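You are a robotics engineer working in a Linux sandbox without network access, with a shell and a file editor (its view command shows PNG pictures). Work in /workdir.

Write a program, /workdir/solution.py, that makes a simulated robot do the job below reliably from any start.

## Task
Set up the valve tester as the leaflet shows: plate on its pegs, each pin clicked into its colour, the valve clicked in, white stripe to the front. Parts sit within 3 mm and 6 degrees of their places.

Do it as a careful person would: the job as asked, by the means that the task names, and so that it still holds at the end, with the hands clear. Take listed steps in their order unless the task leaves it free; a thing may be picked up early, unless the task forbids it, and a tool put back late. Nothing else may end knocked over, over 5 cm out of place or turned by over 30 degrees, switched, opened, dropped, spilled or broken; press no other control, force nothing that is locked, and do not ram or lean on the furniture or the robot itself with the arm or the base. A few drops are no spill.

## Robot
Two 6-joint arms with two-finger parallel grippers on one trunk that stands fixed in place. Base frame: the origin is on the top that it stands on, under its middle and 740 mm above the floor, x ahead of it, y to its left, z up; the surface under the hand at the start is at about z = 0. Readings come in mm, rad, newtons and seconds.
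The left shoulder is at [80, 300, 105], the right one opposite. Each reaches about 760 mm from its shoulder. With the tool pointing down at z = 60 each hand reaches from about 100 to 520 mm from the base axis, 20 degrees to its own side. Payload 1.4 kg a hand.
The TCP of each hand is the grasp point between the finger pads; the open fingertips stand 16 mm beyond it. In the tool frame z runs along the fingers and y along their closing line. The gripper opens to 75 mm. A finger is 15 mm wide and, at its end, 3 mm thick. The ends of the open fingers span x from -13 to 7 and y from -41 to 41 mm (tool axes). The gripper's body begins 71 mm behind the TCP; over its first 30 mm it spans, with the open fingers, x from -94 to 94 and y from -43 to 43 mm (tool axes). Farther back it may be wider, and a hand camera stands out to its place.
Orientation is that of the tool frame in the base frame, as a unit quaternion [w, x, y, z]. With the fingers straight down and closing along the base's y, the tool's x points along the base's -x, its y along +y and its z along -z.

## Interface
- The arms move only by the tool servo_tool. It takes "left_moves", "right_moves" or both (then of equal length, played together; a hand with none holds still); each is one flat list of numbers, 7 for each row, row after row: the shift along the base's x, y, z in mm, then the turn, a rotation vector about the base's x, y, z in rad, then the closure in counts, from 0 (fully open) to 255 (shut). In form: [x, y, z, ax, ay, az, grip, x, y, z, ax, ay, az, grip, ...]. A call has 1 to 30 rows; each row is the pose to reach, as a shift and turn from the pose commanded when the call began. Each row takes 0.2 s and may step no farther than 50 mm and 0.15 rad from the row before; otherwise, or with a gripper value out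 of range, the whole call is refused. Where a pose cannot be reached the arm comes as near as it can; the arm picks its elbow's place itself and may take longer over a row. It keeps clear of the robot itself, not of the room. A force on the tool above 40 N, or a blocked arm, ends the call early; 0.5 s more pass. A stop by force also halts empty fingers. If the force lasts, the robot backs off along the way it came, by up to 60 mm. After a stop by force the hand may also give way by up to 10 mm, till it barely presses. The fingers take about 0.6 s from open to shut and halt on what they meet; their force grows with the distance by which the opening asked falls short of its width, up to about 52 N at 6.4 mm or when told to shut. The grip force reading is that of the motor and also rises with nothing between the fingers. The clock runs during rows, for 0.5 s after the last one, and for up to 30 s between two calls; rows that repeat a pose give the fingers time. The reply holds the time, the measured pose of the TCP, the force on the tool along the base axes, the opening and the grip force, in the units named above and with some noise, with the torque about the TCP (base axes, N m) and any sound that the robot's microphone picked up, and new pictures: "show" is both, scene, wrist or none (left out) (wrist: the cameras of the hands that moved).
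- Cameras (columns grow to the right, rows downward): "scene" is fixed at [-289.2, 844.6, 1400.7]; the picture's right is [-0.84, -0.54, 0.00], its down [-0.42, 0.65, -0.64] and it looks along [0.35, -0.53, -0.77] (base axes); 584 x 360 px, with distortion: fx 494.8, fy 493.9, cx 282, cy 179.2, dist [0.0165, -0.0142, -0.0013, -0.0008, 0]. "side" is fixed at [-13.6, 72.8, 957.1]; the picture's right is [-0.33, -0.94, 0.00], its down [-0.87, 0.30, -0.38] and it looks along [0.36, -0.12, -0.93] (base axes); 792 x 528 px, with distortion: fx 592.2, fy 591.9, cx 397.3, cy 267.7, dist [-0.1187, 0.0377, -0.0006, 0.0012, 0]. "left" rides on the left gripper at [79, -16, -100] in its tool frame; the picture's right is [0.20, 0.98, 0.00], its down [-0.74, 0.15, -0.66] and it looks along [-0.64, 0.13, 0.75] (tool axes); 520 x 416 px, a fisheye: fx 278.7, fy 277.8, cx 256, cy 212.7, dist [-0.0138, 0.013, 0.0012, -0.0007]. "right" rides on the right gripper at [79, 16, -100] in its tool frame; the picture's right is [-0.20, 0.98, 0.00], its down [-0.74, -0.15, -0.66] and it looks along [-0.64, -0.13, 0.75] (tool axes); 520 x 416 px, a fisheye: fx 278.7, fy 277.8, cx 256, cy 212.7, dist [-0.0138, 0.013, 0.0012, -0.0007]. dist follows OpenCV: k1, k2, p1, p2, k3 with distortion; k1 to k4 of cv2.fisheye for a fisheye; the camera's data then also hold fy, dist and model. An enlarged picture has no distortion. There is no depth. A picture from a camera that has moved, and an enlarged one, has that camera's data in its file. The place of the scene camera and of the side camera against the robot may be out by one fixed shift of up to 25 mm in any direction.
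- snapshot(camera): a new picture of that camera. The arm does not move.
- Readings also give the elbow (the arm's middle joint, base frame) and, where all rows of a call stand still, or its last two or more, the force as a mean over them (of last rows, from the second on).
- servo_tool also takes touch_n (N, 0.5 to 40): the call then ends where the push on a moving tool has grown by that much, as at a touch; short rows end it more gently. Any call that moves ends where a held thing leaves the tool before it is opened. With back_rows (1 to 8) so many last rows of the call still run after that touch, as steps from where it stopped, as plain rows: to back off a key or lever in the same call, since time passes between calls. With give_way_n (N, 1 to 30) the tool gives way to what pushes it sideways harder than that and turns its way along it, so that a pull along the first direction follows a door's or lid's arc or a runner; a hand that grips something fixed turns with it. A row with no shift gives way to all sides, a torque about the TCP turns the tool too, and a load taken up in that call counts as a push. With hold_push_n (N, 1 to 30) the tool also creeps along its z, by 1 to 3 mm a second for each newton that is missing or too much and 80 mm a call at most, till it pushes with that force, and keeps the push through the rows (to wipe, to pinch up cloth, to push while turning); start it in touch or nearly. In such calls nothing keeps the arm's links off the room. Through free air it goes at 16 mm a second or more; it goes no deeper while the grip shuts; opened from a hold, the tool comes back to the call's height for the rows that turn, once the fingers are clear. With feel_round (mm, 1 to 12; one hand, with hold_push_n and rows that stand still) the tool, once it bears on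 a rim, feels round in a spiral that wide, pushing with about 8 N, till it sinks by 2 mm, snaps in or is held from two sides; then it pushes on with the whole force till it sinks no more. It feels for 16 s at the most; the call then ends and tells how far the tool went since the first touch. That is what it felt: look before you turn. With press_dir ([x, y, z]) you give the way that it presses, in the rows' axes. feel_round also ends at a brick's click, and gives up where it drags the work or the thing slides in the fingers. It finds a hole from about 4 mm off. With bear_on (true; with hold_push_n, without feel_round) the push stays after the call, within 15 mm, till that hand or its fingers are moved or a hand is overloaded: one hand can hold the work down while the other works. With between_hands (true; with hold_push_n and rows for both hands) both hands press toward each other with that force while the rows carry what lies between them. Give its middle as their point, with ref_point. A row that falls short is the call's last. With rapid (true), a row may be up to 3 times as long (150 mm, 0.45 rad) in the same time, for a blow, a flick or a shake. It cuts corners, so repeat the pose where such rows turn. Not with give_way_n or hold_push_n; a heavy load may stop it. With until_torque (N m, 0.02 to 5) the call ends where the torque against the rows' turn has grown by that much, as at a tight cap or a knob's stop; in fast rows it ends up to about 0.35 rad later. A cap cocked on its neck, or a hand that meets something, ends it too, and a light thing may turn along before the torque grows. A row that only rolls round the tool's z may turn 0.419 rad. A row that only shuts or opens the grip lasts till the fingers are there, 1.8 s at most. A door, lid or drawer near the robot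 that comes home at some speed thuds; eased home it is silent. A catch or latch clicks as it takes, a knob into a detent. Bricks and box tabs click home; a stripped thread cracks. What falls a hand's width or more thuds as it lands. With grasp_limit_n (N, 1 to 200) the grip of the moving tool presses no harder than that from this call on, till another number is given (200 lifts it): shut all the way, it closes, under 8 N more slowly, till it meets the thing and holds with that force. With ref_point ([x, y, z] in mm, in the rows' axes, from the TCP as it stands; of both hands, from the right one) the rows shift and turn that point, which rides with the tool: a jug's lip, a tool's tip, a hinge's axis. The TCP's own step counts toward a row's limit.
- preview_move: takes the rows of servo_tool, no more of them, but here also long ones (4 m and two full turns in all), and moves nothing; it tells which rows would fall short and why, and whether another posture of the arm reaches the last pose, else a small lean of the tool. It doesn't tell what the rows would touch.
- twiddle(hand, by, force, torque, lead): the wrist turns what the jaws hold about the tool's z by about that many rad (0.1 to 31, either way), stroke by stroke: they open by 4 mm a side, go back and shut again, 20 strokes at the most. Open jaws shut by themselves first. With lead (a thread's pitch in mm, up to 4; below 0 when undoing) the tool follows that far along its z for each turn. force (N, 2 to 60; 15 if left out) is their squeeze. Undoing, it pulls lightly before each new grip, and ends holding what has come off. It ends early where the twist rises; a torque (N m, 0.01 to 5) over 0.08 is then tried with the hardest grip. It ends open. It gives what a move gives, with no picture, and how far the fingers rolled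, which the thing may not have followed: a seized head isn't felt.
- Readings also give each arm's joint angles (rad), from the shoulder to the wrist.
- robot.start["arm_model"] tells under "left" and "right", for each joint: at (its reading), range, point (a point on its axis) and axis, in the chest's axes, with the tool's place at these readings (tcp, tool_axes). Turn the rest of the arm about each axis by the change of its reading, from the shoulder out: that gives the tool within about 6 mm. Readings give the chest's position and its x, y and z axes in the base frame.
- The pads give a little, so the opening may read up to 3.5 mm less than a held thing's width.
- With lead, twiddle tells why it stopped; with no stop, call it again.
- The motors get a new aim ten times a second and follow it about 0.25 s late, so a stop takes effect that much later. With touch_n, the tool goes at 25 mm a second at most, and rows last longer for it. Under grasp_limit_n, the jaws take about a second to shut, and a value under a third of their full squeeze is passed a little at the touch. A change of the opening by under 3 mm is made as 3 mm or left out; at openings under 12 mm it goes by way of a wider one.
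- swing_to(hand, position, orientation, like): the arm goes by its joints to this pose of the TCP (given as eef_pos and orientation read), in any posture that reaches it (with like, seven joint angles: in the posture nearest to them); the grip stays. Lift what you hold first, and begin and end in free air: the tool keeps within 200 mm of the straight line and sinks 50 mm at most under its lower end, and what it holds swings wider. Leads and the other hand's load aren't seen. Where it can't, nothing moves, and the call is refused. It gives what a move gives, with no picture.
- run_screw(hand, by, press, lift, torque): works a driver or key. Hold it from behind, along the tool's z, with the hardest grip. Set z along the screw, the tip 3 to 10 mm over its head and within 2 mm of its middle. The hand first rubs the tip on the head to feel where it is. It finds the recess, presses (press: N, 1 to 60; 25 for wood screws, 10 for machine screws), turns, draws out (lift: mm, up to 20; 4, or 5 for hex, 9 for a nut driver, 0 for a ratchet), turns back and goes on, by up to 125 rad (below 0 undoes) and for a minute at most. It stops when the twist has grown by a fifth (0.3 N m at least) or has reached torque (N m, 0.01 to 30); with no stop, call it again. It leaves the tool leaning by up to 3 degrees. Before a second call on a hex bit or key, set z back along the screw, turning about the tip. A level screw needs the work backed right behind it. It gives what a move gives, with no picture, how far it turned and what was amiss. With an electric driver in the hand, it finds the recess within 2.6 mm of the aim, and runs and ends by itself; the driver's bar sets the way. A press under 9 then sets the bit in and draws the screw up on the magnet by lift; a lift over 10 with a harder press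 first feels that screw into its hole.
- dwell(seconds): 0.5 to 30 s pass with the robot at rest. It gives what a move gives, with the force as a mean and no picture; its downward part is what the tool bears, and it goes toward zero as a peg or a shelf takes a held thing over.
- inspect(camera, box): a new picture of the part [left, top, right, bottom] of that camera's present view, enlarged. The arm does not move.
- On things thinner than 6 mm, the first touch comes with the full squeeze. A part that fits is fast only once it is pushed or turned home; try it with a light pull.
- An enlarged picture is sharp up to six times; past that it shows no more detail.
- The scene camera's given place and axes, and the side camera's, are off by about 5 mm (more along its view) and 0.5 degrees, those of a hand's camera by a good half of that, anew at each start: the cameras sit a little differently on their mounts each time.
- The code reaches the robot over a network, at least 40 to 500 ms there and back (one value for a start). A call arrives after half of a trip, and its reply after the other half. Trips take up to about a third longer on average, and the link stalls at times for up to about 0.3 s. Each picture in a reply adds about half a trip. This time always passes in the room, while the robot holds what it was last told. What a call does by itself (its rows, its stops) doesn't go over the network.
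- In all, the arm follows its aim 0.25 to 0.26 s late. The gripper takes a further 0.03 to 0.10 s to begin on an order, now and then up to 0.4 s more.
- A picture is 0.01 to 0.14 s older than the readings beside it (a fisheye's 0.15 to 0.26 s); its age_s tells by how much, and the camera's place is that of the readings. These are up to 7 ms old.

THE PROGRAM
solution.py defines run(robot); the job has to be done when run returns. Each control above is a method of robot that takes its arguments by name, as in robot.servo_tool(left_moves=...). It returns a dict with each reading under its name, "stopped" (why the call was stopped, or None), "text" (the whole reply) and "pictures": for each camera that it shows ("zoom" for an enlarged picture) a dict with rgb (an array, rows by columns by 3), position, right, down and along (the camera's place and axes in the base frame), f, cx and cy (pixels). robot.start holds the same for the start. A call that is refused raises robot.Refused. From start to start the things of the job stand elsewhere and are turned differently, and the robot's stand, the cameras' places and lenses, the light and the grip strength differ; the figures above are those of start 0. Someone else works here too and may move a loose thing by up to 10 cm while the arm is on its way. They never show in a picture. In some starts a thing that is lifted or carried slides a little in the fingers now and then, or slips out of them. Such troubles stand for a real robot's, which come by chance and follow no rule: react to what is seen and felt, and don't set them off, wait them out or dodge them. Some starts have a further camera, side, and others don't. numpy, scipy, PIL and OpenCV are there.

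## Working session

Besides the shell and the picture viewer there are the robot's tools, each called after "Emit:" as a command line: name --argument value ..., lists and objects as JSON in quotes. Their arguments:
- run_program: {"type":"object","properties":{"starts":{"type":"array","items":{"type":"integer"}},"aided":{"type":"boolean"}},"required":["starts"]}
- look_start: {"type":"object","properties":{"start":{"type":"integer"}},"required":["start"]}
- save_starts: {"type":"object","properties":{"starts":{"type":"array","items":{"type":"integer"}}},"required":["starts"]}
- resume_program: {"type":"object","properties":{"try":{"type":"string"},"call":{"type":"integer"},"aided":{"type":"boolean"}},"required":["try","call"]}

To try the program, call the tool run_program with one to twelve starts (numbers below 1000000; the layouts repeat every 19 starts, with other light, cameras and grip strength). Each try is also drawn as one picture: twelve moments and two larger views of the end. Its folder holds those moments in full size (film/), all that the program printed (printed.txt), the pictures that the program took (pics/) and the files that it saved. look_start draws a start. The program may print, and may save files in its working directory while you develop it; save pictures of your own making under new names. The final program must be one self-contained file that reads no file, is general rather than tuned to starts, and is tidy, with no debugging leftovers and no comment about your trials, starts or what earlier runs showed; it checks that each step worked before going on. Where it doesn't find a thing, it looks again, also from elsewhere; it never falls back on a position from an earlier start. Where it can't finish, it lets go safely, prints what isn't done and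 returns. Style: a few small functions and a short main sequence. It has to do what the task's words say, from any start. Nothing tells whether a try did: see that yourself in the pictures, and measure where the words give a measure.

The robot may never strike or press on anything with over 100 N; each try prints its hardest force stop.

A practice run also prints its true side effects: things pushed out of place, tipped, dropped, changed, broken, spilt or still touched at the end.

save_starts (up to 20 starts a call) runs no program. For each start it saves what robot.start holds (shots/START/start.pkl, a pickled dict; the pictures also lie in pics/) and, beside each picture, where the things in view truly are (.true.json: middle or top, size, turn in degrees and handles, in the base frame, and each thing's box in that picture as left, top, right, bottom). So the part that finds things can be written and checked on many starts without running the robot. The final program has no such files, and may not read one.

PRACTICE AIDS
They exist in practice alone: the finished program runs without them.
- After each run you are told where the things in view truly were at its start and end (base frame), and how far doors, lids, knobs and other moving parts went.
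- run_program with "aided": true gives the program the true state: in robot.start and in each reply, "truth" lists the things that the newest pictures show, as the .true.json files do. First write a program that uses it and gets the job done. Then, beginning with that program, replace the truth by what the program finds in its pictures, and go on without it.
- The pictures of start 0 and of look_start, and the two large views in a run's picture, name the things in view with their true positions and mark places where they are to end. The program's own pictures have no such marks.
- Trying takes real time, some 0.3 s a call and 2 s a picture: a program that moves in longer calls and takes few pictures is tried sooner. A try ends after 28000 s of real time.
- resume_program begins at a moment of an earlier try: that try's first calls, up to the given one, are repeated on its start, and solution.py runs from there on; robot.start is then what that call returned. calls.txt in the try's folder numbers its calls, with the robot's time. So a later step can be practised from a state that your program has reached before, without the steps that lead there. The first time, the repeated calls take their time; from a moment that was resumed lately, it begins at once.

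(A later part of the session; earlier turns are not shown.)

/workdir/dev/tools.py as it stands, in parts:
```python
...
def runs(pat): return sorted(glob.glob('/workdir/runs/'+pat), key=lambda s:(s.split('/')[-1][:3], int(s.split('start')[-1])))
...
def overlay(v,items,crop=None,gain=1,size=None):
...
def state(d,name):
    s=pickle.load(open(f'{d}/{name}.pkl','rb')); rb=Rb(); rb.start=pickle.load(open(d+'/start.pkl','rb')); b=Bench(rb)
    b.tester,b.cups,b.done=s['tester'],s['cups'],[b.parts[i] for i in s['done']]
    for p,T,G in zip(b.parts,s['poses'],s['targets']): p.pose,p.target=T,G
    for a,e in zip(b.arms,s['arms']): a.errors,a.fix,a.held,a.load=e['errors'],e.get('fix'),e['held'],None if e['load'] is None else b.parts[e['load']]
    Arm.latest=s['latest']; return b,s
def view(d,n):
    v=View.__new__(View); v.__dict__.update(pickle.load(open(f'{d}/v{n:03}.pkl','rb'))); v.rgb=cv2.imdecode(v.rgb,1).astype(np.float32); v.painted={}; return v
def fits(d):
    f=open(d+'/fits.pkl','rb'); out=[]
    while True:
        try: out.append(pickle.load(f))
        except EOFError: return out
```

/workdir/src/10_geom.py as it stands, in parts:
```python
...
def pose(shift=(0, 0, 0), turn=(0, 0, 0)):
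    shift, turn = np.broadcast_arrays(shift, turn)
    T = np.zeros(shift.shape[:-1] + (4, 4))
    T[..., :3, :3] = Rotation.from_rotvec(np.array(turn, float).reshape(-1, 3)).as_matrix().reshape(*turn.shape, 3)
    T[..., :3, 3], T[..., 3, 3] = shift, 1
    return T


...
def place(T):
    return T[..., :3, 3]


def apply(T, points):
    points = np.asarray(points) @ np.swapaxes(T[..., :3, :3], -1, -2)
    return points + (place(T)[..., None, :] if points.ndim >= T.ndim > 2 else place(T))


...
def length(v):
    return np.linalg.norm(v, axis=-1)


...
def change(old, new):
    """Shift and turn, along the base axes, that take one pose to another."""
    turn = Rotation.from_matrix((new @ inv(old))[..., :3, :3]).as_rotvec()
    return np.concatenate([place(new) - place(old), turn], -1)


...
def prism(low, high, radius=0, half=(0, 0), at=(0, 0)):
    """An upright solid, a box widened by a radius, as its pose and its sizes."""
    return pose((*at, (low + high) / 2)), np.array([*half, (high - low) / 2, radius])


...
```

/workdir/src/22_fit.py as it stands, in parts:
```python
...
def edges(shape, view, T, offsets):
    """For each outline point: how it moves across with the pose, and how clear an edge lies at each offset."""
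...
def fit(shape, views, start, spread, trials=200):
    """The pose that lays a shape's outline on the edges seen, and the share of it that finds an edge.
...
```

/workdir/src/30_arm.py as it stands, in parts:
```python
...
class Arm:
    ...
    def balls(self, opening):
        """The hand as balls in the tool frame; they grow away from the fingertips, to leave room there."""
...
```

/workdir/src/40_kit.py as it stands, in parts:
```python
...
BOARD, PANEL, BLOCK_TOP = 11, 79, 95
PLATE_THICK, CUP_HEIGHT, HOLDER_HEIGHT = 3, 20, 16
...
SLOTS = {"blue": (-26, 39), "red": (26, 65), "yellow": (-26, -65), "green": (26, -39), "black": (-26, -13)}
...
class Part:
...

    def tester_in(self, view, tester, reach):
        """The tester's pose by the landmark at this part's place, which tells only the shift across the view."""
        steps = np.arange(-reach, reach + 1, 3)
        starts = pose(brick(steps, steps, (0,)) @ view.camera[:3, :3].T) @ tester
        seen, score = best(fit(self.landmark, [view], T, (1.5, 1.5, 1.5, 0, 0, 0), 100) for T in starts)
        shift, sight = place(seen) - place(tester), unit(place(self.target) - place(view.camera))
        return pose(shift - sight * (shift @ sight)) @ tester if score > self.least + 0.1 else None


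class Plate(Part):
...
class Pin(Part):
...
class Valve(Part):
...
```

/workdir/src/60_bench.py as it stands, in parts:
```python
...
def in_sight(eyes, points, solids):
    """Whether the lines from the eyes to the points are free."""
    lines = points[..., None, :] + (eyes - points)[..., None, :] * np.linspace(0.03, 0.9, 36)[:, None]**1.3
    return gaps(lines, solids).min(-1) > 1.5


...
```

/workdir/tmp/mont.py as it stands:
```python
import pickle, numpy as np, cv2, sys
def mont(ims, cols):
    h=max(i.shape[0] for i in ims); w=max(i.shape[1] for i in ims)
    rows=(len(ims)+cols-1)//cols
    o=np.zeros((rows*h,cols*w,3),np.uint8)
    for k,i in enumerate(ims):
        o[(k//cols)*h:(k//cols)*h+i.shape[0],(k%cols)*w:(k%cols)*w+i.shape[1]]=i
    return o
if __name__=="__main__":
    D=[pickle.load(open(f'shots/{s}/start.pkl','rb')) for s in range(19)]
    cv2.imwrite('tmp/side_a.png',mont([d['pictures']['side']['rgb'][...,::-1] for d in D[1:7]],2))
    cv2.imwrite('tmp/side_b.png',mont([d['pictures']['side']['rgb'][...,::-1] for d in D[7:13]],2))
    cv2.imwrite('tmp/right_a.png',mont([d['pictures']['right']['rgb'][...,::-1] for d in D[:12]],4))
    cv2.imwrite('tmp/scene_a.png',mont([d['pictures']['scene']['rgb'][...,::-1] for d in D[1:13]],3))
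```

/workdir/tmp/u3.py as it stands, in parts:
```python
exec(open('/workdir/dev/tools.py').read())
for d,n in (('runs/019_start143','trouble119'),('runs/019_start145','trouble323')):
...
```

View /workdir/tmp/a.png

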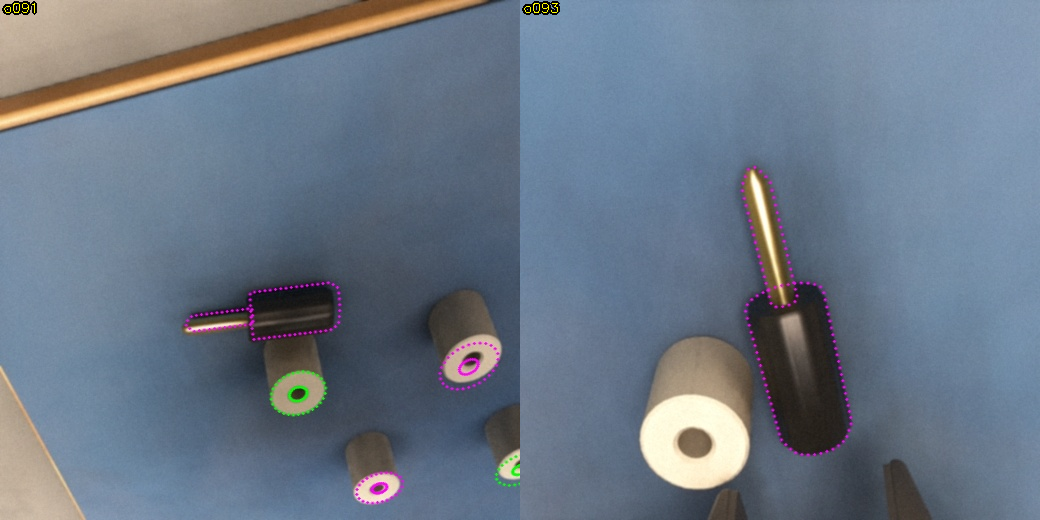

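```bash
cd /workdir && export OMP_NUM_THREADS=1 && cat > tmp/u4.py <<'E'
exec(open('/workdir/dev/tools.py').read())
parts={p.name:p for p in [Plate(),*(Pin(c) for c in SLOTS),Valve()]}
rng=np.random.default_rng(0); N=[]
for d in runs('019*'):
    pl=sorted(glob.glob(d+'/plan*.pkl'),key=lambda s:int(s.split('plan')[-1][:-4])); b,s=state(d,os.path.basename(pl[-1])[:-4])
    cups=[prism(0, BOARD + CUP_HEIGHT, 8, at=cup[:2]) for cup in b.cups]
    for f in fits(d):
        if f['caller']!='pick': continue
        p=parts[f['part']]; T=f['start']; lie=T[2,2]<.7
        if not lie and f['result'][1]>.4: continue
        v=view(d,f['views'][0][0]); v.camera=f['views'][0][1]
        vis=in_sight(place(v.camera),apply(T,p.balls[:,:3])+3*Z,cups).mean()
        out=f"{d[-3:]} v{v.n} {p.name[:5]} lie {int(lie)} vis {vis:.2f} old {f['result'][1]:.2f}"
        if lie:
            sh=[(p.shape[0][0],p.shiny),p.shape[1]]; r=fit(sh,[v],T,f['spread'],400); out+=f' glossy {r[1]:.2f} d{length(change(r[0],f["result"][0])[:3]):.1f}'
            nul=[fit(p.shape,[v],pose(o)@T,f['spread'],400)[1] for o in ((16,0,0),(0,16,0),(-16,0,0),(0,-16,0))]; out+=' null '+str(np.round(nul,2))
        print(out)
E
python3 tmp/u4.py; for s in 137 140 142 143 145 134; do echo $s; grep -A1 -E "^\S+ \S+ -- insert" runs/019_start$s/out.txt >/dev/null; awk '/-- insert/{f=1} f&&/fit measure \[/{print; f=0}' runs/019_start$s/out.txt | cut -c1-110; done
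```

```text
134 v22 plate lie 0 vis 1.00 old 0.08
134 v38 blue  lie 1 vis 1.00 old 0.35 glossy 0.29 d0.6 null [0.08 0.07 0.11 0.08]
134 v39 blue  lie 1 vis 1.00 old 0.26 glossy 0.34 d0.7 null [0.09 0.1  0.09 0.14]
134 v42 blue  lie 1 vis 1.00 old 0.40 glossy 0.36 d1.3 null [0.07 0.11 0.06 0.15]
134 v43 blue  lie 1 vis 1.00 old 0.29 glossy 0.36 d0.6 null [0.08 0.12 0.11 0.13]
134 v46 blue  lie 1 vis 1.00 old 0.31 glossy 0.33 d0.9 null [0.04 0.09 0.11 0.07]
134 v47 blue  lie 1 vis 1.00 old 0.26 glossy 0.35 d0.8 null [0.09 0.1  0.12 0.14]
134 v50 blue  lie 1 vis 1.00 old 0.36 glossy 0.33 d0.7 null [0.07 0.09 0.08 0.1 ]
134 v51 blue  lie 1 vis 1.00 old 0.21 glossy 0.24 d1.6 null [0.08 0.08 0.1  0.11]
134 v54 blue  lie 1 vis 1.00 old 0.71 glossy 0.66 d0.0 null [0.09 0.08 0.12 0.18]
134 v55 blue  lie 1 vis 1.00 old 0.74 glossy 0.67 d0.0 null [0.15 0.09 0.1  0.12]
134 v58 blue  lie 1 vis 1.00 old 0.78 glossy 0.78 d0.0 null [0.06 0.05 0.44 0.17]
134 v59 blue  lie 1 vis 1.00 old 0.78 glossy 0.78 d0.0 null [0.09 0.1  0.1  0.11]
134 v103 yello lie 1 vis 0.83 old 0.60 glossy 0.53 d0.3 null [0.11 0.17 0.3  0.12]
134 v104 yello lie 1 vis 0.83 old 0.64 glossy 0.51 d0.2 null [0.14 0.15 0.15 0.11]
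134 v107 yello lie 1 vis 1.00 old 0.70 glossy 0.65 d0.0 null [0.05 0.12 0.15 0.09]
134 v108 yello lie 1 vis 1.00 old 0.71 glossy 0.68 d0.1 null [0.06 0.15 0.16 0.08]
137 v64 green lie 1 vis 1.00 old 0.76 glossy 0.65 d0.1 null [0.15 0.19 0.2  0.04]
137 v65 green lie 1 vis 1.00 old 0.77 glossy 0.66 d0.0 null [0.17 0.19 0.22 0.11]
140 v56 yello lie 1 vis 1.00 old 0.77 glossy 0.54 d1.9 null [0.05 0.34 0.13 0.14]
140 v57 yello lie 1 vis 1.00 old 0.68 glossy 0.58 d0.2 null [0.13 0.3  0.11 0.26]
140 v60 yello lie 1 vis 1.00 old 0.90 glossy 0.84 d0.1 null [0.06 0.1  0.16 0.12]
140 v61 yello lie 1 vis 1.00 old 0.90 glossy 0.84 d0.1 null [0.07 0.13 0.15 0.13]
142 v67 green lie 1 vis 1.00 old 0.77 glossy 0.64 d0.0 null [0.03 0.06 0.25 0.34]
142 v68 green lie 1 vis 1.00 old 0.69 glossy 0.56 d0.1 null [0.09 0.13 0.11 0.32]
142 v73 green lie 1 vis 1.00 old 0.82 glossy 0.72 d0.3 null [0.03 0.11 0.11 0.14]
142 v74 green lie 1 vis 1.00 old 0.76 glossy 0.69 d0.0 null [0.06 0.22 0.04 0.14]
143 v22 plate lie 0 vis 1.00 old 0.18
143 v40 blue  lie 1 vis 1.00 old 0.52 glossy 0.45 d0.8 null [0.1  0.16 0.02 0.16]
143 v41 blue  lie 1 vis 1.00 old 0.42 glossy 0.41 d0.1 null [0.07 0.16 0.01 0.21]
143 v44 blue  lie 1 vis 1.00 old 0.83 glossy 0.81 d0.0 null [0.07 0.13 0.1  0.1 ]
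143 v45 blue  lie 1 vis 1.00 old 0.82 glossy 0.79 d0.1 null [0.08 0.09 0.11 0.09]
143 v78 blue  lie 1 vis 1.00 old 0.90 glossy 0.88 d0.0 null [0.05 0.12 0.11 0.07]
143 v79 blue  lie 1 vis 1.00 old 0.87 glossy 0.85 d0.0 null [0.09 0.17 0.1  0.11]
143 v110 red p lie 1 vis 1.00 old 0.83 glossy 0.72 d0.0 null [0.23 0.04 0.24 0.14]
143 v111 red p lie 1 vis 1.00 old 0.71 glossy 0.61 d0.2 null [0.27 0.09 0.19 0.11]
143 v114 red p lie 1 vis 1.00 old 0.89 glossy 0.75 d0.0 null [0.19 0.47 0.01 0.04]
143 v115 red p lie 1 vis 1.00 old 0.91 glossy 0.77 d0.0 null [0.05 0.12 0.11 0.07]
144 v66 green lie 1 vis 0.33 old 0.27 glossy 0.33 d1.1 null [0.03 0.22 0.13 0.18]
144 v69 green lie 1 vis 0.67 old 0.73 glossy 0.67 d0.4 null [0.04 0.16 0.19 0.3 ]
144 v70 green lie 1 vis 0.67 old 0.74 glossy 0.74 d0.0 null [0.12 0.16 0.17 0.24]
144 v73 green lie 1 vis 1.00 old 0.85 glossy 0.80 d0.0 null [0.03 0.19 0.18 0.27]
144 v74 green lie 1 vis 1.00 old 0.85 glossy 0.81 d0.0 null [0.1  0.21 0.17 0.27]
144 v78 black lie 1 vis 0.67 old 0.53 glossy 0.53 d0.1 null [0.25 0.33 0.17 0.36]
144 v79 black lie 1 vis 0.67 old 0.51 glossy 0.53 d0.0 null [0.29 0.3  0.25 0.38]
144 v82 black lie 1 vis 1.00 old 0.73 glossy 0.73 d0.0 null [0.09 0.27 0.48 0.26]
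144 v83 black lie 1 vis 1.00 old 0.72 glossy 0.71 d0.0 null [0.17 0.12 0.18 0.26]
144 v189 black lie 1 vis 1.00 old 0.78 glossy 0.78 d0.0 null [0.07 0.36 0.49 0.15]
144 v190 black lie 1 vis 1.00 old 0.78 glossy 0.77 d0.0 null [0.13 0.1  0.19 0.22]
145 v33 blue  lie 1 vis 1.00 old 0.84 glossy 0.78 d0.0 null [0.14 0.19 0.08 0.21]
145 v34 blue  lie 1 vis 1.00 old 0.81 glossy 0.74 d0.0 null [0.15 0.2  0.11 0.25]
145 v93 black lie 1 vis 1.00 old 0.71 glossy 0.70 d0.0 null [0.1  0.36 0.1  0.19]
145 v96 black lie 1 vis 1.00 old 0.63 glossy 0.64 d0.5 null [0.14 0.28 0.06 0.32]
145 v97 black lie 1 vis 1.00 old 0.63 glossy 0.63 d0.0 null [0.14 0.27 0.15 0.3 ]
145 v100 black lie 1 vis 1.00 old 0.85 glossy 0.85 d0.0 null [0.15 0.16 0.13 0.12]
145 v105 black lie 1 vis 1.00 old 0.78 glossy 0.78 d0.0 null [0.16 0.15 0.15 0.13]
145 v108 black lie 1 vis 1.00 old 0.77 glossy 0.77 d0.0 null [0.17 0.1  0.19 0.14]
137
[66 142s]   fit measure [25] 0.84 moved [ 1.   2.1  0.5  0.3  0.  -0. ]
[104 211s]   fit measure ['l34 0.99 [-0.3  0.6  0.2]', 'r35 1.00 [-0.8  1.4  0.5]'] 0.62 moved [ 0.3  0.1 -0.2
[150 289s]   fit measure ['l45 0.99 [ 0.4 -0.5 -0.1]', 'r46 0.99 [-2.2  2.4 -0.7]'] 0.77 moved [-0.6 -0.2  1. 
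[197 365s]   fit measure ['l56 0.97 [ 0.2 -0.5 -0.3]', 'r57 0.98 [0.8 0.1 0.3]'] 0.64 moved [ 0.4 -0.1  0.  -0
[264 474s]   fit measure ['l67 0.99 [0.2 0.5 0.2]', 'r68 0.99 [ 0.1 -1.   0.3]'] 0.52 moved [-0.8  0.2  0.6  0
[314 552s]   fit measure ['l80 0.98 [ 0.3 -0.7 -0.4]', 'r81 1.00 [0.1 0.4 1.4]'] 0.74 moved [-0.1  0.1  0.3 -0
[354 616s]   fit measure ['l91 0.85 [0.  0.3 0.2]', 'r92 0.61 [-0.8 -1.8 -0.7]'] 0.63 moved [ 0.1  0.4 -0.8 -0
140
[67 155s]   fit measure [25] 0.83 moved [ 1.6  0.9  0.  -0.2  0.1  0.4]
[116 244s]   fit measure ['l37 0.99 [-0.2  0.3  0.2]', 'r38 1.00 [-0.3 -0.   0.3]'] 0.61 moved [ 0.1  0.1  0.9
[159 323s]   fit measure ['l48 0.99 [-0.2  0.3  0.3]', 'r49 0.99 [-1.7  0.3 -0.9]'] 0.75 moved [-1.  -0.3  0.9
[236 471s]   fit measure ['l63 0.90 [0.1 0.5 0.2]', 'r64 0.81 [-2.8  7.1  6.8]'] 0.74 moved [-1.9 -0.7 -0.9 -0
[364 661s]   fit measure ['l100 0.97 [-0.1  0.3 -0.2]', 'r101 0.94 [-0.8  1.4 -1.3]'] 0.81 moved [-0.2  0.9 -0
[413 748s]   fit measure ['l113 0.99 [ 0.2 -0.8 -0.5]', 'r114 1.00 [-0.2  0.  -0.4]'] 0.67 moved [-0.3 -0.2  0
[457 824s]   fit measure ['l124 0.96 [-0.1  0.7  0.3]', 'r125 0.98 [-0.7  0.6 -0.2]'] 0.71 moved [-0.8 -0.3  1
[496 891s]   fit measure ['l135 0.91 [ 0.4 -0.1  0.3]', 'r136 0.65 [-0.7 -1.1  1.3]'] 0.59 moved [ 1.   1.  -0
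142
[66 149s]   fit measure [25] 0.88 moved [ 0.5  1.3  0.5 -0.1  0.2  0.2]
[107 224s]   fit measure ['l35 0.99 [-0.2 -0.7 -0.5]', 'r36 0.99 [-0.5  0.6 -0.8]'] 0.62 moved [ 0.1  0.   0.3
[147 291s]   fit measure ['l46 0.98 [-0.   0.4  0.2]', 'r47 0.99 [-2.2  0.8 -0.9]'] 0.72 moved [-0.2  0.2  0.6
[196 370s]   fit measure ['l59 0.89 [ 0.7 -0.5 -0.4]', 'r60 0.91 [ 0.1 -0.3  0.4]'] 0.69 moved [ 0.1 -0.   0.6
[301 563s]   fit measure ['l76 0.99 [0.1 0.5 0.1]', 'r77 0.99 [ 1.4 -1.1  0.9]'] 0.62 moved [-1.3  0.2  0.7 -0
[348 639s]   fit measure ['l89 0.99 [-0.3  0.8  0.3]', 'r90 0.99 [-0.4 -0.  -0.5]'] 0.70 moved [-0.2  0.1  0.3
[387 704s]   fit measure ['l100 0.89 [0.1 0.1 0.1]', 'r101 0.66 [-1.3 -0.3  1.3]'] 0.62 moved [ 0.8  0.1 -0.4 
143
[80 183s]   fit measure [28] 0.84 moved [ 1.8  0.9  0.4 -0.1  0.4  2.2]
[184 405s]   fit measure ['l47 0.99 [0.1 0.2 0.2]', 'r48 0.99 [ 1.5 -0.  -0.1]'] 0.67 moved [ 0.2 -0.5  0.1 -0
[229 483s]   fit measure ['l56 0.99 [-0.6  0.6  0.4]', 'r57 0.99 [-1.1  1.6 -1.1]'] 0.64 moved [-0.2 -0.8 -0.6
[320 625s]   fit measure ['l81 0.99 [ 0.6 -0.4 -0.2]', 'r82 0.99 [ 0.4  2.7 -1.2]'] 0.72 moved [ 0.9  0.1 -0.6
[361 694s]   fit measure ['l88 0.99 [ 0.3 -0.5 -0.7]', 'r89 0.99 [-0.4  1.4 -0.9]'] 0.51 moved [-0.1 -2.2  2.6
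[486 914s]   fit measure ['l117 0.98 [0.2 0.4 0.3]', 'r118 0.98 [-2.3 -0.8 -0.7]'] 0.78 moved [-0.6 -0.6 -0.2 
[532 991s]   fit measure ['l128 0.96 [ 0.1 -0.6 -0.2]', 'r129 0.99 [1.4 0.5 0.1]'] 0.71 moved [ 0.1 -0.   1.  
[579 1071s]   fit measure ['l139 0.99 [ 0.2 -1.  -0.2]', 'r140 0.99 [ 0.1  1.2 -1.3]'] 0.59 moved [-0.2 -0.1  
[620 1140s]   fit measure ['l150 0.99 [-0.2  0.4  0.1]', 'r151 0.99 [-0.5  0.8  1.3]'] 0.71 moved [ 1.1  0.4 -
[668 1216s]   fit measure ['l165 0.90 [ 0.1 -1.  -0.4]', 'r166 0.73 [-0.9 -0.8 -0.7]'] 0.62 moved [-0.1 -0.  -
145
[74 172s]   fit measure [25] 0.79 moved [-0.1  1.4  0.9  0.   0.3  2.5]
[120 267s]   fit measure ['l36 0.98 [-0.5  0.5  0.2]', 'r37 0.79 [-2.1  4.5  6.5]'] 0.62 moved [ 0.3 -0.4 -1.1
[205 407s]   fit measure ['l63 0.99 [ 0.2 -0.6 -0.2]', 'r64 0.99 [-2.6  0.9 -1.1]'] 0.67 moved [-1.2 -1.   1.5
[247 487s]   fit measure ['l74 0.87 [ 0.  -0.6  0.1]', 'r75 0.98 [1.  0.2 0.3]'] 0.71 moved [-0.3 -0.1  0.4 -0
[290 568s]   fit measure ['l85 0.99 [-0.  -0.9 -0.2]', 'r86 0.98 [-0.3  0.9  0.4]'] 0.64 moved [-0.2 -0.4  1. 
[446 910s]   fit measure ['l114 0.94 [0.1 0.4 0.2]', 'r115 0.66 [-1.1 -0.4  1. ]'] 0.58 moved [-0.3  0.1  0.5 
134
[85 188s]   fit measure [28] 0.86 moved [ 1.5  0.3 -1.6  0.1  0.1  0.2]
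[271 533s]   fit measure ['l61 0.98 [ 0.6 -0.7 -0.3]', 'r62 0.98 [-1.1 -1.9 -0.2]'] 0.58 moved [-0.5  0.5 -0.4
[320 611s]   fit measure ['l74 0.99 [ 0.5 -0.5 -0.2]', 'r75 0.98 [-0.7  1.5  0.3]'] 0.70 moved [-0.9  0.1  2.1
[393 717s]   fit measure ['r95 0.99 [ 0.7  0.4 -0.5]', 'l96 0.97 [-0.4 -0.5  0.6]'] 0.49 moved [-0.2 -0.6 -3. 
[471 853s]   fit measure ['l110 0.73 [ 0.3 -0.6 -0.1]', 'r111 0.78 [-2.8 -3.7  8.2]'] 0.66 moved [-0.4 -0.2 -0
[582 1054s]   fit measure ['l143 0.99 [-0.   0.5  0.3]', 'r144 1.00 [-0.3 -1.2  2. ]'] 0.73 moved [-0.5 -0.   
[629 1124s]   fit measure ['l156 0.86 [-0.7  0.2  0.2]', 'r157 0.73 [-1.3  0.3  0.8]'] 0.56 moved [ 0.9  0.1 -
```

```bash
cd /workdir && export OMP_NUM_THREADS=1 && cat > tmp/u5.py <<'E'
exec(open('/workdir/dev/tools.py').read())
parts={p.name:p for p in [Plate(),*(Pin(c) for c in SLOTS),Valve()]}
R=[]; ims=[]
for d in runs('019*')[:4]:
    last={}
    for f in fits(d):
        if f['caller']=='tester_in' and 'pin' in f['part']: last[f['views'][0][0]]=f
    for n,f in last.items():
        if f['result'][1]<.95: continue
        p=parts[f['part']]; v=view(d,n); v.camera=f['views'][0][1]; T=f['result'][0]
        offs=np.linspace(-1.5,1.5,61); lev,cl=edges(p.landmark[:1],v,T,offs); o=offs[cl.argmax(1)]
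        A=np.c_[np.ones(len(o)),lev[:,:3]]; ok=cl.max(1)>.5
        horiz=abs(lev[:,2])<.3
        R.append((np.median(o[ok&horiz]),np.mean(o[ok&~horiz]),np.mean(o[ok&(lev[:,2]>.3)]),np.mean(o[ok&(lev[:,2]<-.3)])))
        if len(R)%12==0: ims.append(overlay(v,[(p.landmark,T)],crop=(apply(T,(*SLOTS[p.name.split()[0]],3)),13),size=330))
R=np.array(R); print(len(R),np.nanmean(R,0),np.nanstd(R,0)); print(R[::8])
cv2.imwrite('tmp/a.png',np.vstack([np.hstack(ims[:4]),np.hstack(ims[4:8])]))
E
python3 tmp/u5.py
```

```text
91 [-0.02 -0.06 -0.09 -0.03] [0.12 0.07 0.1  0.07]
[[  nan -0.07 -0.13 -0.02]
 [  nan -0.07 -0.06 -0.09]
 [  nan -0.01  0.01 -0.03]
 [-0.15 -0.14 -0.21 -0.07]
 [ 0.    0.03  0.03  0.02]
 [ 0.   -0.06 -0.11  0.  ]
 [-0.1  -0.02 -0.04 -0.  ]
 [-0.05 -0.03 -0.04 -0.02]
 [-0.15 -0.09 -0.15 -0.03]
 [ 0.   -0.03 -0.01 -0.05]
 [ 0.   -0.03 -0.03 -0.03]
 [  nan -0.    0.   -0.  ]]
numpy/_core/fromnumeric.py:3860: RuntimeWarning: Mean of empty slice.
  return _methods._mean(a, axis=axis, dtype=dtype,
numpy/_core/_methods.py:144: RuntimeWarning: invalid value encountered in scalar divide
  ret = ret.dtype.type(ret / rcount)
Traceback (most recent call last):
  File "/workdir/tmp/u5.py", line 17, in <module>
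    cv2.imwrite('tmp/a.png',np.vstack([np.hstack(ims[:4]),np.hstack(ims[4:8])]))
                            ~~~~~~~~~^^^^^^^^^^^^^^^^^^^^^^^^^^^^^^^^^^^^^^^^^^
ValueError: all the input array dimensions except for the concatenation axis must match exactly, but along dimension 1, the array at index 0 has size 1320 and the array at index 1 has size 990
```

View /workdir/tmp/a.png

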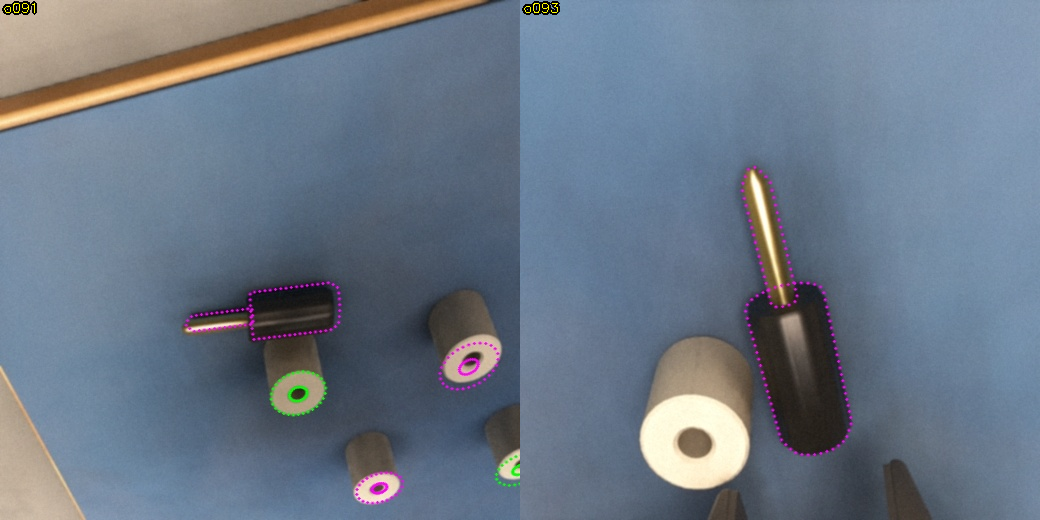

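```bash
cd /workdir && awk -F'[][ ]+' '($2>=246 && $2<=275)||($2>=715&&$2<=750)' runs/019_start144/out.txt | cut -c1-210; grep -l "thud" runs/01[0-9]*/out.txt; grep -h "fit measure" runs/019_start14[45]/out.txt runs/017*/out.txt | awk '{print}' | grep -oE "moved \[.*" | awk -F'[][ ]+' '{s=sqrt($2^2+$3^2+$4^2); if (s>2.8) print}' | head -20
```

```text
[247 518s] -- lay_down
   [248 520s] r n5 [ 0.1 -0.  36. ]  pos [ 278.  -281.4   55. ] F [0.2 0.5 0.4] w 0.0 stopped in row 4 (right hand): the force on the tool passed its limit at 40 N (the readings are from after the stop); the co
[248 520s] TROUBLE the right arm stopped: stopped in row 4 (right hand): the force on the tool passed its limit at 40 N (the readings are from after the stop); the commanded pose is now the measured one
[248 520s] -- back_off
   [253 535s] r n3 [0. 0. 0.]  pos [ 301.6 -293.7  140.5] F [0.2 0.7 2.1] w 74.9  
[256 542s]   STUDY green pin v71 0.71 [ 268.7 -255.5   16.8] z-axis [-17. -98.  -0.] hd -100
[256 542s] plan green pin 0.3s right tool z [ 18.  38. -91.] x [38. 82. 42.] grip [-12.   -1.5  26.4] rest None
[256 542s] -- pick
   [258 552s] r n3 [0. 0. 0.] {'grasp_limit_n': 200} pos [ 272.7 -283.6   73.9] F [ 0.8 -0.5  0.7] w 20.5  
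[261 555s]   fit pick [73] 0.85 moved [-2.4  0.5  0.1 -0.   0.  -1.4]
[264 559s]   fit pick [74] 0.85 moved [-0.5  1.1 -0.1 -0.   0.   0.4]
   [267 564s] r n3 [0. 0. 0.]  pos [ 269.1 -280.5   36. ] F [-0.1 -3.   1.8] w 15.6  
[268 566s] -- insert
   [271 575s] r n5 [ 0.1 -0.  36.1]  pos [ 265.9 -281.7   94.7] F [-0.6  0.5 -0.4] w 0.0 stopped in row 4 (right hand): the held thing left the tool; the commanded pose is now the measured one {'stopped in row 
[271 575s] TROUBLE the right arm stopped: stopped in row 4 (right hand): the held thing left the tool; the commanded pose is now the measured one
[271 575s] GAVE UP green pin
[271 575s] -- back_off
[274 587s] ===== black pin
[718 1337s]   fit measure ['l192 0.63 [1.7 3.2 0.1]', 'r193 0.76 [-5.7 -0.8  5.3]'] 0.55 moved [-0.4 -1.4 -0.5 -2.4  0.6  0. ]
[718 1337s]   fit measure better 0.56 moved [-0.9 -2.7  0.1 -4.7  1.4  0. ]
[718 1337s]      off [ 2.6 -8.3 26.  -4.8  1.4  0.1]
[718 1337s] -- line_up
[721 1342s]   fit measure ['l194 0.62 [-0.1 -0.6 -1. ]', 'r195 0.77 [ 1.  -0.2 -2.1]'] 0.61 moved [-0.1 -1.2  0.7 -2.3  0.4 -0.1]
[721 1342s]      off [ 1.4 -4.1 19.3 -3.5  0.4 -0.5]
[725 1347s]   fit measure ['l196 0.66 [0.8 1.6 0.8]', 'r197 0.75 [-0.9  1.1  0. ]'] 0.57 moved [-0.5 -1.6 -0.1 -3.1  0.8 -0. ]
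[725 1347s]      off [ 2.8 -4.7 22.  -3.   0.5 -0.4]
[731 1355s]   fit measure ['l198 0.64 [-0.7  0.4  0.5]', 'r199 0.76 [ 1.2 -1.2  0.3]'] 0.52 moved [ 0.5  1.4 -0.2  3.6 -1.   0. ]
[731 1355s]   fit measure better 0.56 moved [ 1.3  3.8 -0.5  7.1 -2.   0.1]
[731 1355s]      off [ 4.4  8.7 23.3  7.3 -2.9  0.1]
   [732 1358s] r n8 [-0.3 -0.5  3.6]  pos [280.3 -86.1 167.1] F [-2.2 -2.3 -0.5] w 0.0 stopped in row 3 (right hand): the held thing left the tool; the commanded pose is now the measured one {'stopped in row 3 
[732 1358s] TROUBLE the right arm stopped: stopped in row 3 (right hand): the held thing left the tool; the commanded pose is now the measured one
[732 1358s] -- back_off
   [737 1373s] r n3 [0. 0. 0.]  pos [ 295.2 -119.6  238.8] F [-0.9 -2.4 -1.9] w 74.9  
[744 1390s]   seen black pin v202 0.38 [400.5  -7.1  84.9] z-axis [-46. -89.   0.] hd -117
[744 1390s] survey (20, 0) 3.4s cups [(283, -354), (333, -328), (281, -253), (282, -303), (332, -277), (257, -247), (243, -298), (294, -276), (291, -326), (240, -348)]
[748 1401s]   STUDY black pin v204 0.67 [391.4 -17.7  84.9] z-axis [-18. -98.  -0.] hd -100
[748 1401s] TROUBLE no grip reaches the black pin
[748 1401s] GAVE UP black pin
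[748 1401s] -- back_off
[750 1410s] ===== valve
runs/015_start105/out.txt
runs/015_start98/out.txt
moved [-2.4  1.1  1.4  0.4  1.6  0.1]
moved [ 2.7 -1.1 -0.4 -1.  -3.4  0. ]
moved [ 3.  -1.1 -0.3 -1.2 -3.1  0. ]
moved [ 3.6 -1.  -0.7 -0.7 -1.9  0.1]
moved [-5.  -3.   1.3 -3.   3.9  0.4]
moved [-2.5  1.2  0.4  0.8  1.4  0. ]
moved [ 2.8 -1.3  0.3 -0.6 -0.7 -0.1]
moved [-0.9 -2.7  0.1 -4.7  1.4  0. ]
moved [ 1.3  3.8 -0.5  7.1 -2.   0.1]
moved [-2.1 -1.6  1.7  0.5 -0.5  0. ]
moved [-2.5  0.1  1.7 -0.  -0.6  0. ]
moved [-2.  -0.9  2.   0.2 -0.3  0.1]
```

```bash
cd /workdir && awk -F'[][ ]+' '($2>=165 && $2<=380)' runs/019_start143/out.txt | grep -v better | cut -c1-200
```

```text
[168 375s]   fit pick [44] 0.83 moved [-3.3  2.6 -0.  -0.   0.   1.3]
[171 378s]   fit pick [45] 0.82 moved [-0.1  0.6  0.2 -0.   0.   0.2]
   [174 383s] r n3 [0. 0. 0.]  pos [ 302.7 -356.8   29.5] F [-1.9 -0.1  3. ] w 11.2  
[175 385s] -- insert
   [177 390s] l n3 [0. 0. 0.]  pos [233.8 115.7 211.6] F [1.8 1.1 2.5] w 74.6  
[184 405s]   fit measure ['l47 0.99 [0.1 0.2 0.2]', 'r48 0.99 [ 1.5 -0.  -0.1]'] 0.67 moved [ 0.2 -0.5  0.1 -0.4  0.2 -0.1]
[184 405s]      off [-0.3 -0.9 31.  -0.8  0.2 -0.1]
[184 405s] -- line_up
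[188 410s]   fit measure ['l49 0.92 [-0.2  0.2  0.2]', 'r50 0.96 [-0.8  0.6 -0.1]'] 0.68 moved [ 0.1  0.2  0.4  0.2 -0.3  0. ]
[188 410s]      off [ 0.8 -0.4 19.5  0.3 -0.4  0.2]
[204 430s]   fit measure ['l51 0.93 [1.  0.8 0. ]', 'r52 0.99 [ 0.9 -0.8 -3.5]'] 0.40 moved [ 0.6  0.1  1.5  0.5 -1.  -0. ]
[204 430s]      off [ 1.3  2.3 10.2 -0.6 -0.6 -0.2]
[205 433s] -- line_up
[207 433s]   fit measure ['l53 0.94 [-0.2  0.4  0.2]', 'r54 0.99 [-0.5  1.9  0.4]'] 0.56 moved [ 0.9  0.6 -0.7  0.5 -0.7 -0. ]
[207 433s]      off [ 0.5  0.2 11.  -0.2  0.9  0.4]
[214 443s]      blocked at [0.3 0.1 7.1]
   [216 447s] r n4 [-10.7 -23.9 -23.7]  pos [236.8  15.3 128.6] F [-0.4 -2.6  2.2] w 11.2 stopped in row 4 (right hand): the arm was blocked; the commanded pose is now the measured one {'stopped in ro
[216 447s] TROUBLE the right arm stopped: stopped in row 4 (right hand): the arm was blocked; the commanded pose is now the measured one
[216 447s] -- back_off
[221 464s] -- insert
[229 483s]   fit measure ['l56 0.99 [-0.6  0.6  0.4]', 'r57 0.99 [-1.1  1.6 -1.1]'] 0.64 moved [-0.2 -0.8 -0.6 -1.4  0.4  0. ]
[229 483s]      off [ 1.7 -2.5 30.  -4.3  1.3 -0.1]
[229 483s] -- line_up
[232 486s]   fit measure ['l58 0.90 [ 0.6 -0.4 -0.3]', 'r59 0.98 [ 1.5 -1.   0.4]'] 0.65 moved [ 0.5 -0.2  0.1  0.2 -0.2 -0.1]
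[232 486s]      off [-1.3  1.2 19.1 -1.9  0.3  0.3]
[236 491s]   fit measure ['l60 0.99 [-0.6  0.2  0.4]', 'r61 0.95 [ 1.6 -1.1 -0.4]'] 0.64 moved [ 0.1  0.4  0.3  0.1  0.  -0. ]
[236 491s]      off [-1.9  1.3 23.   0.2  0.3 -0. ]
[240 496s]   fit measure ['l62 0.98 [-0.6  0.6  0.4]', 'r63 0.91 [-1.5  1.1 -0.5]'] 0.65 moved [-0.4  0.  -0.1 -0.9  0.4  0.1]
[240 496s]      off [-0.  -0.9 23.  -0.6  0.8  0.1]
[245 503s]      blocked at [-1.2 -1.7  7.4]
[246 505s] -- line_up
[248 505s]   fit measure ['l64 0.98 [-0.5  0.5  0.4]', 'r65 0.96 [ 1.5 -1.   1. ]'] 0.65 moved [ 0.3 -0.2 -0.2  0.1 -0.1 -0.1]
[248 505s]      off [-6.1 -5.6 18.7 -2.4  2.  -0.3]
[253 511s]   fit measure ['l66 0.99 [ 0.6 -0.3 -0.4]', 'r67 0.97 [ 1.5 -1.  -0.3]'] 0.63 moved [ 0.2  0.1  0.1 -0.3  0.1 -0. ]
[253 511s]      off [-1.2  1.  21.2 -0.2  0.4 -0.1]
[258 517s]   fit measure ['l68 0.97 [-0.7  0.1  0.3]', 'r69 0.98 [-1.3 -0.1 -3.4]'] 0.65 moved [0.  0.5 0.3 0.1 0.  0. ]
[258 517s]      off [ 0.3 -0.7 23.1  0.1 -0.   0. ]
[262 523s]      blocked at [-1.5 -1.8 10.1]
[263 525s] -- line_up
[265 525s]   fit measure ['l70 0.99 [ 0.8  0.  -0.3]', 'r71 0.92 [-1.2 -0.1  3. ]'] 0.61 moved [-0.2 -0.3  0.1 -0.1  0.1  0. ]
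[265 525s]      off [-3.1 -5.3 19.2 -2.5  1.9  0. ]
[270 531s]   fit measure ['l72 0.99 [ 0.5 -0.4 -0.3]', 'r73 0.94 [ 1.2  0.1 -3.6]'] 0.66 moved [ 0.2  0.2 -0.   0.3 -0.1 -0. ]
[270 531s]      off [-0.4  0.8 26.   0.4  0.  -0.2]
[274 537s]      blocked at [-0.6  1.2 10. ]
[275 539s] -- line_up
[279 542s]   fit measure ['l74 0.99 [ 0.5 -0.3 -0.2]', 'r75 0.96 [ 1.2 -1.   1.6]'] 0.65 moved [ 0.2 -0.2  0.3  0.1 -0.1 -0. ]
[279 542s]      off [-0.5  0.8 21.   0.1 -0.4 -0.3]
[283 548s]      blocked at [-1.3 -0.8  8.9]
[284 550s] TROUBLE the blue pin does not find its way in
[284 550s] -- back_off
[286 558s] -- lay_down
[291 571s] -- let_go
   [292 573s] r n3 [0. 0. 0.]  pos [ 301.9 -352.2   30.1] F [-0.2  0.5  0.1] w 22.1  
   [296 583s] r n3 [0. 0. 0.]  pos [ 261.2 -344.4  153.2] F [ 2.8 -0.4  2.5] w 74.9  
[299 586s]   STUDY blue pin v76 0.69 [ 288.5 -339.8   15.4] z-axis [ 57. -82.   0.] hd -55
[299 586s] plan blue pin 0.4s right tool z [-23.  35. -91.] x [-52.  74.  42.] grip [-12.    0.   26.6] rest None
[299 586s] -- pick
   [301 595s] r n3 [0. 0. 0.] {'grasp_limit_n': 200} pos [ 310.5 -368.7   67.2] F [-0.6  0.  -0.6] w 20.8  
[305 599s]   fit pick [78] 0.90 moved [-2.7  4.   0.2 -0.  -0.   0.5]
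[308 602s]   fit pick [79] 0.87 moved [ 0.1  1.1  0.3 -0.  -0.   0.1]
   [311 606s] r n3 [0. 0. 0.]  pos [ 306.8 -360.1   29.4] F [ 1.4 -2.8  3.3] w 10.9  
[312 609s] -- insert
[320 625s]   fit measure ['l81 0.99 [ 0.6 -0.4 -0.2]', 'r82 0.99 [ 0.4  2.7 -1.2]'] 0.72 moved [ 0.9  0.1 -0.6  0.5 -0.6 -0.1]
[320 625s]      off [ 1.8 -0.1 31.3  0.3 -0.8 -0.1]
[320 625s] -- line_up
[324 630s]   fit measure ['l83 0.98 [ 0.3 -0.6 -0.3]', 'r84 0.99 [-0.2  1.   0.2]'] 0.72 moved [ 0.4 -0.1  0.2 -0.1 -0.2 -0.1]
[324 630s]      off [ 1.6 -0.5 21.8 -0.4 -0.4 -0. ]
[328 635s]   fit measure ['l85 0.97 [ 0.4 -0.7 -0.4]', 'r86 0.99 [-0.5 -0.2  0.1]'] 0.71 moved [-0.2 -0.  -0.   0.2  0.   0. ]
[328 635s]      off [ 0.4 -0.5 21.1  0.   0.5 -0.2]
   [343 655s] r n4 [-18.9 -31.3 -22.9]  pos [237.4   9.2 124.1] F [-10.  -14.2  28.6] w 10.9  {'proached as far as the arm can': "row 1 (row 1: the arm would meet the robot's body; short by 13.0 mm an
   [344 655s] r n4 [-20.1 -33.2 -16.9]  pos [237.5   9.2 124.1] F [ -9.1 -13.5  27.8] w 10.9  {'proached as far as the arm can': "row 1 (row 1: the arm would meet the robot's body; short by 14.0 mm an
   [345 656s] r n4 [-20.7 -34.3 -10.6]  pos [237.5   9.3 124.1] F [ -9.7 -14.6  27.9] w 10.9  {'proached as far as the arm can': "row 1 (row 1: the arm would meet the robot's body; short by 13.0 mm an
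   [346 657s] r n4 [-20.8 -34.5  -4.2]  pos [237.5   9.3 124.1] F [-10.2 -13.7  27.3] w 10.9  {'proached as far as the arm can': "row 1 (row 1: the arm would meet the robot's body; short by 13.0 mm an
   [347 658s] r n4 [-20.5 -33.9   2.1]  pos [237.5   9.3 124.1] F [ -8.8 -12.8  28.1] w 10.9  {'proached as far as the arm can': "row 1 (row 1: the arm would meet the robot's body; short by 13.0 mm an
   [348 659s] r n10 [150.5 249.7 169.8]  pos [242.8  14.6 135.4] F [-1.8 -3.8  4.1] w 10.9 stopped in row 2 (right hand): the force on the tool passed its limit at 45 N (the readings are from after th
[348 659s] TROUBLE the right arm stopped: stopped in row 2 (right hand): the force on the tool passed its limit at 45 N (the readings are from after the stop); the commanded pose is now the measured o
[348 659s] -- back_off
[353 676s] -- insert
[361 694s]   fit measure ['l88 0.99 [ 0.3 -0.5 -0.7]', 'r89 0.99 [-0.4  1.4 -0.9]'] 0.51 moved [-0.1 -2.2  2.6 -2.2  0.3 -0.1]
[361 694s]      off [-0.1 -5.6 35.9 -3.4  0.4  0.2]
[361 694s] -- line_up
[365 699s]   fit measure ['l90 0.98 [ 0.4 -0.2 -0.2]', 'r91 0.96 [-0.9 -0.3 -0.2]'] 0.66 moved [-0.1 -0.8  0.2 -0.9  0.3 -0. ]
[365 699s]      off [ 0.3  0.  22.1 -0.8  0.5  0. ]
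[378 716s]   fit measure ['l92 0.85 [0.1 0.9 0.3]', 'r93 0.73 [ 0.9  0.2 -1.4]'] 0.43 moved [-0.3 -0.2  0.1 -0.1  0.1  0. ]
[378 716s]      off [-0.5  3.3  6.5 -0.1  1.5  0.4]
[379 719s] -- line_up
```

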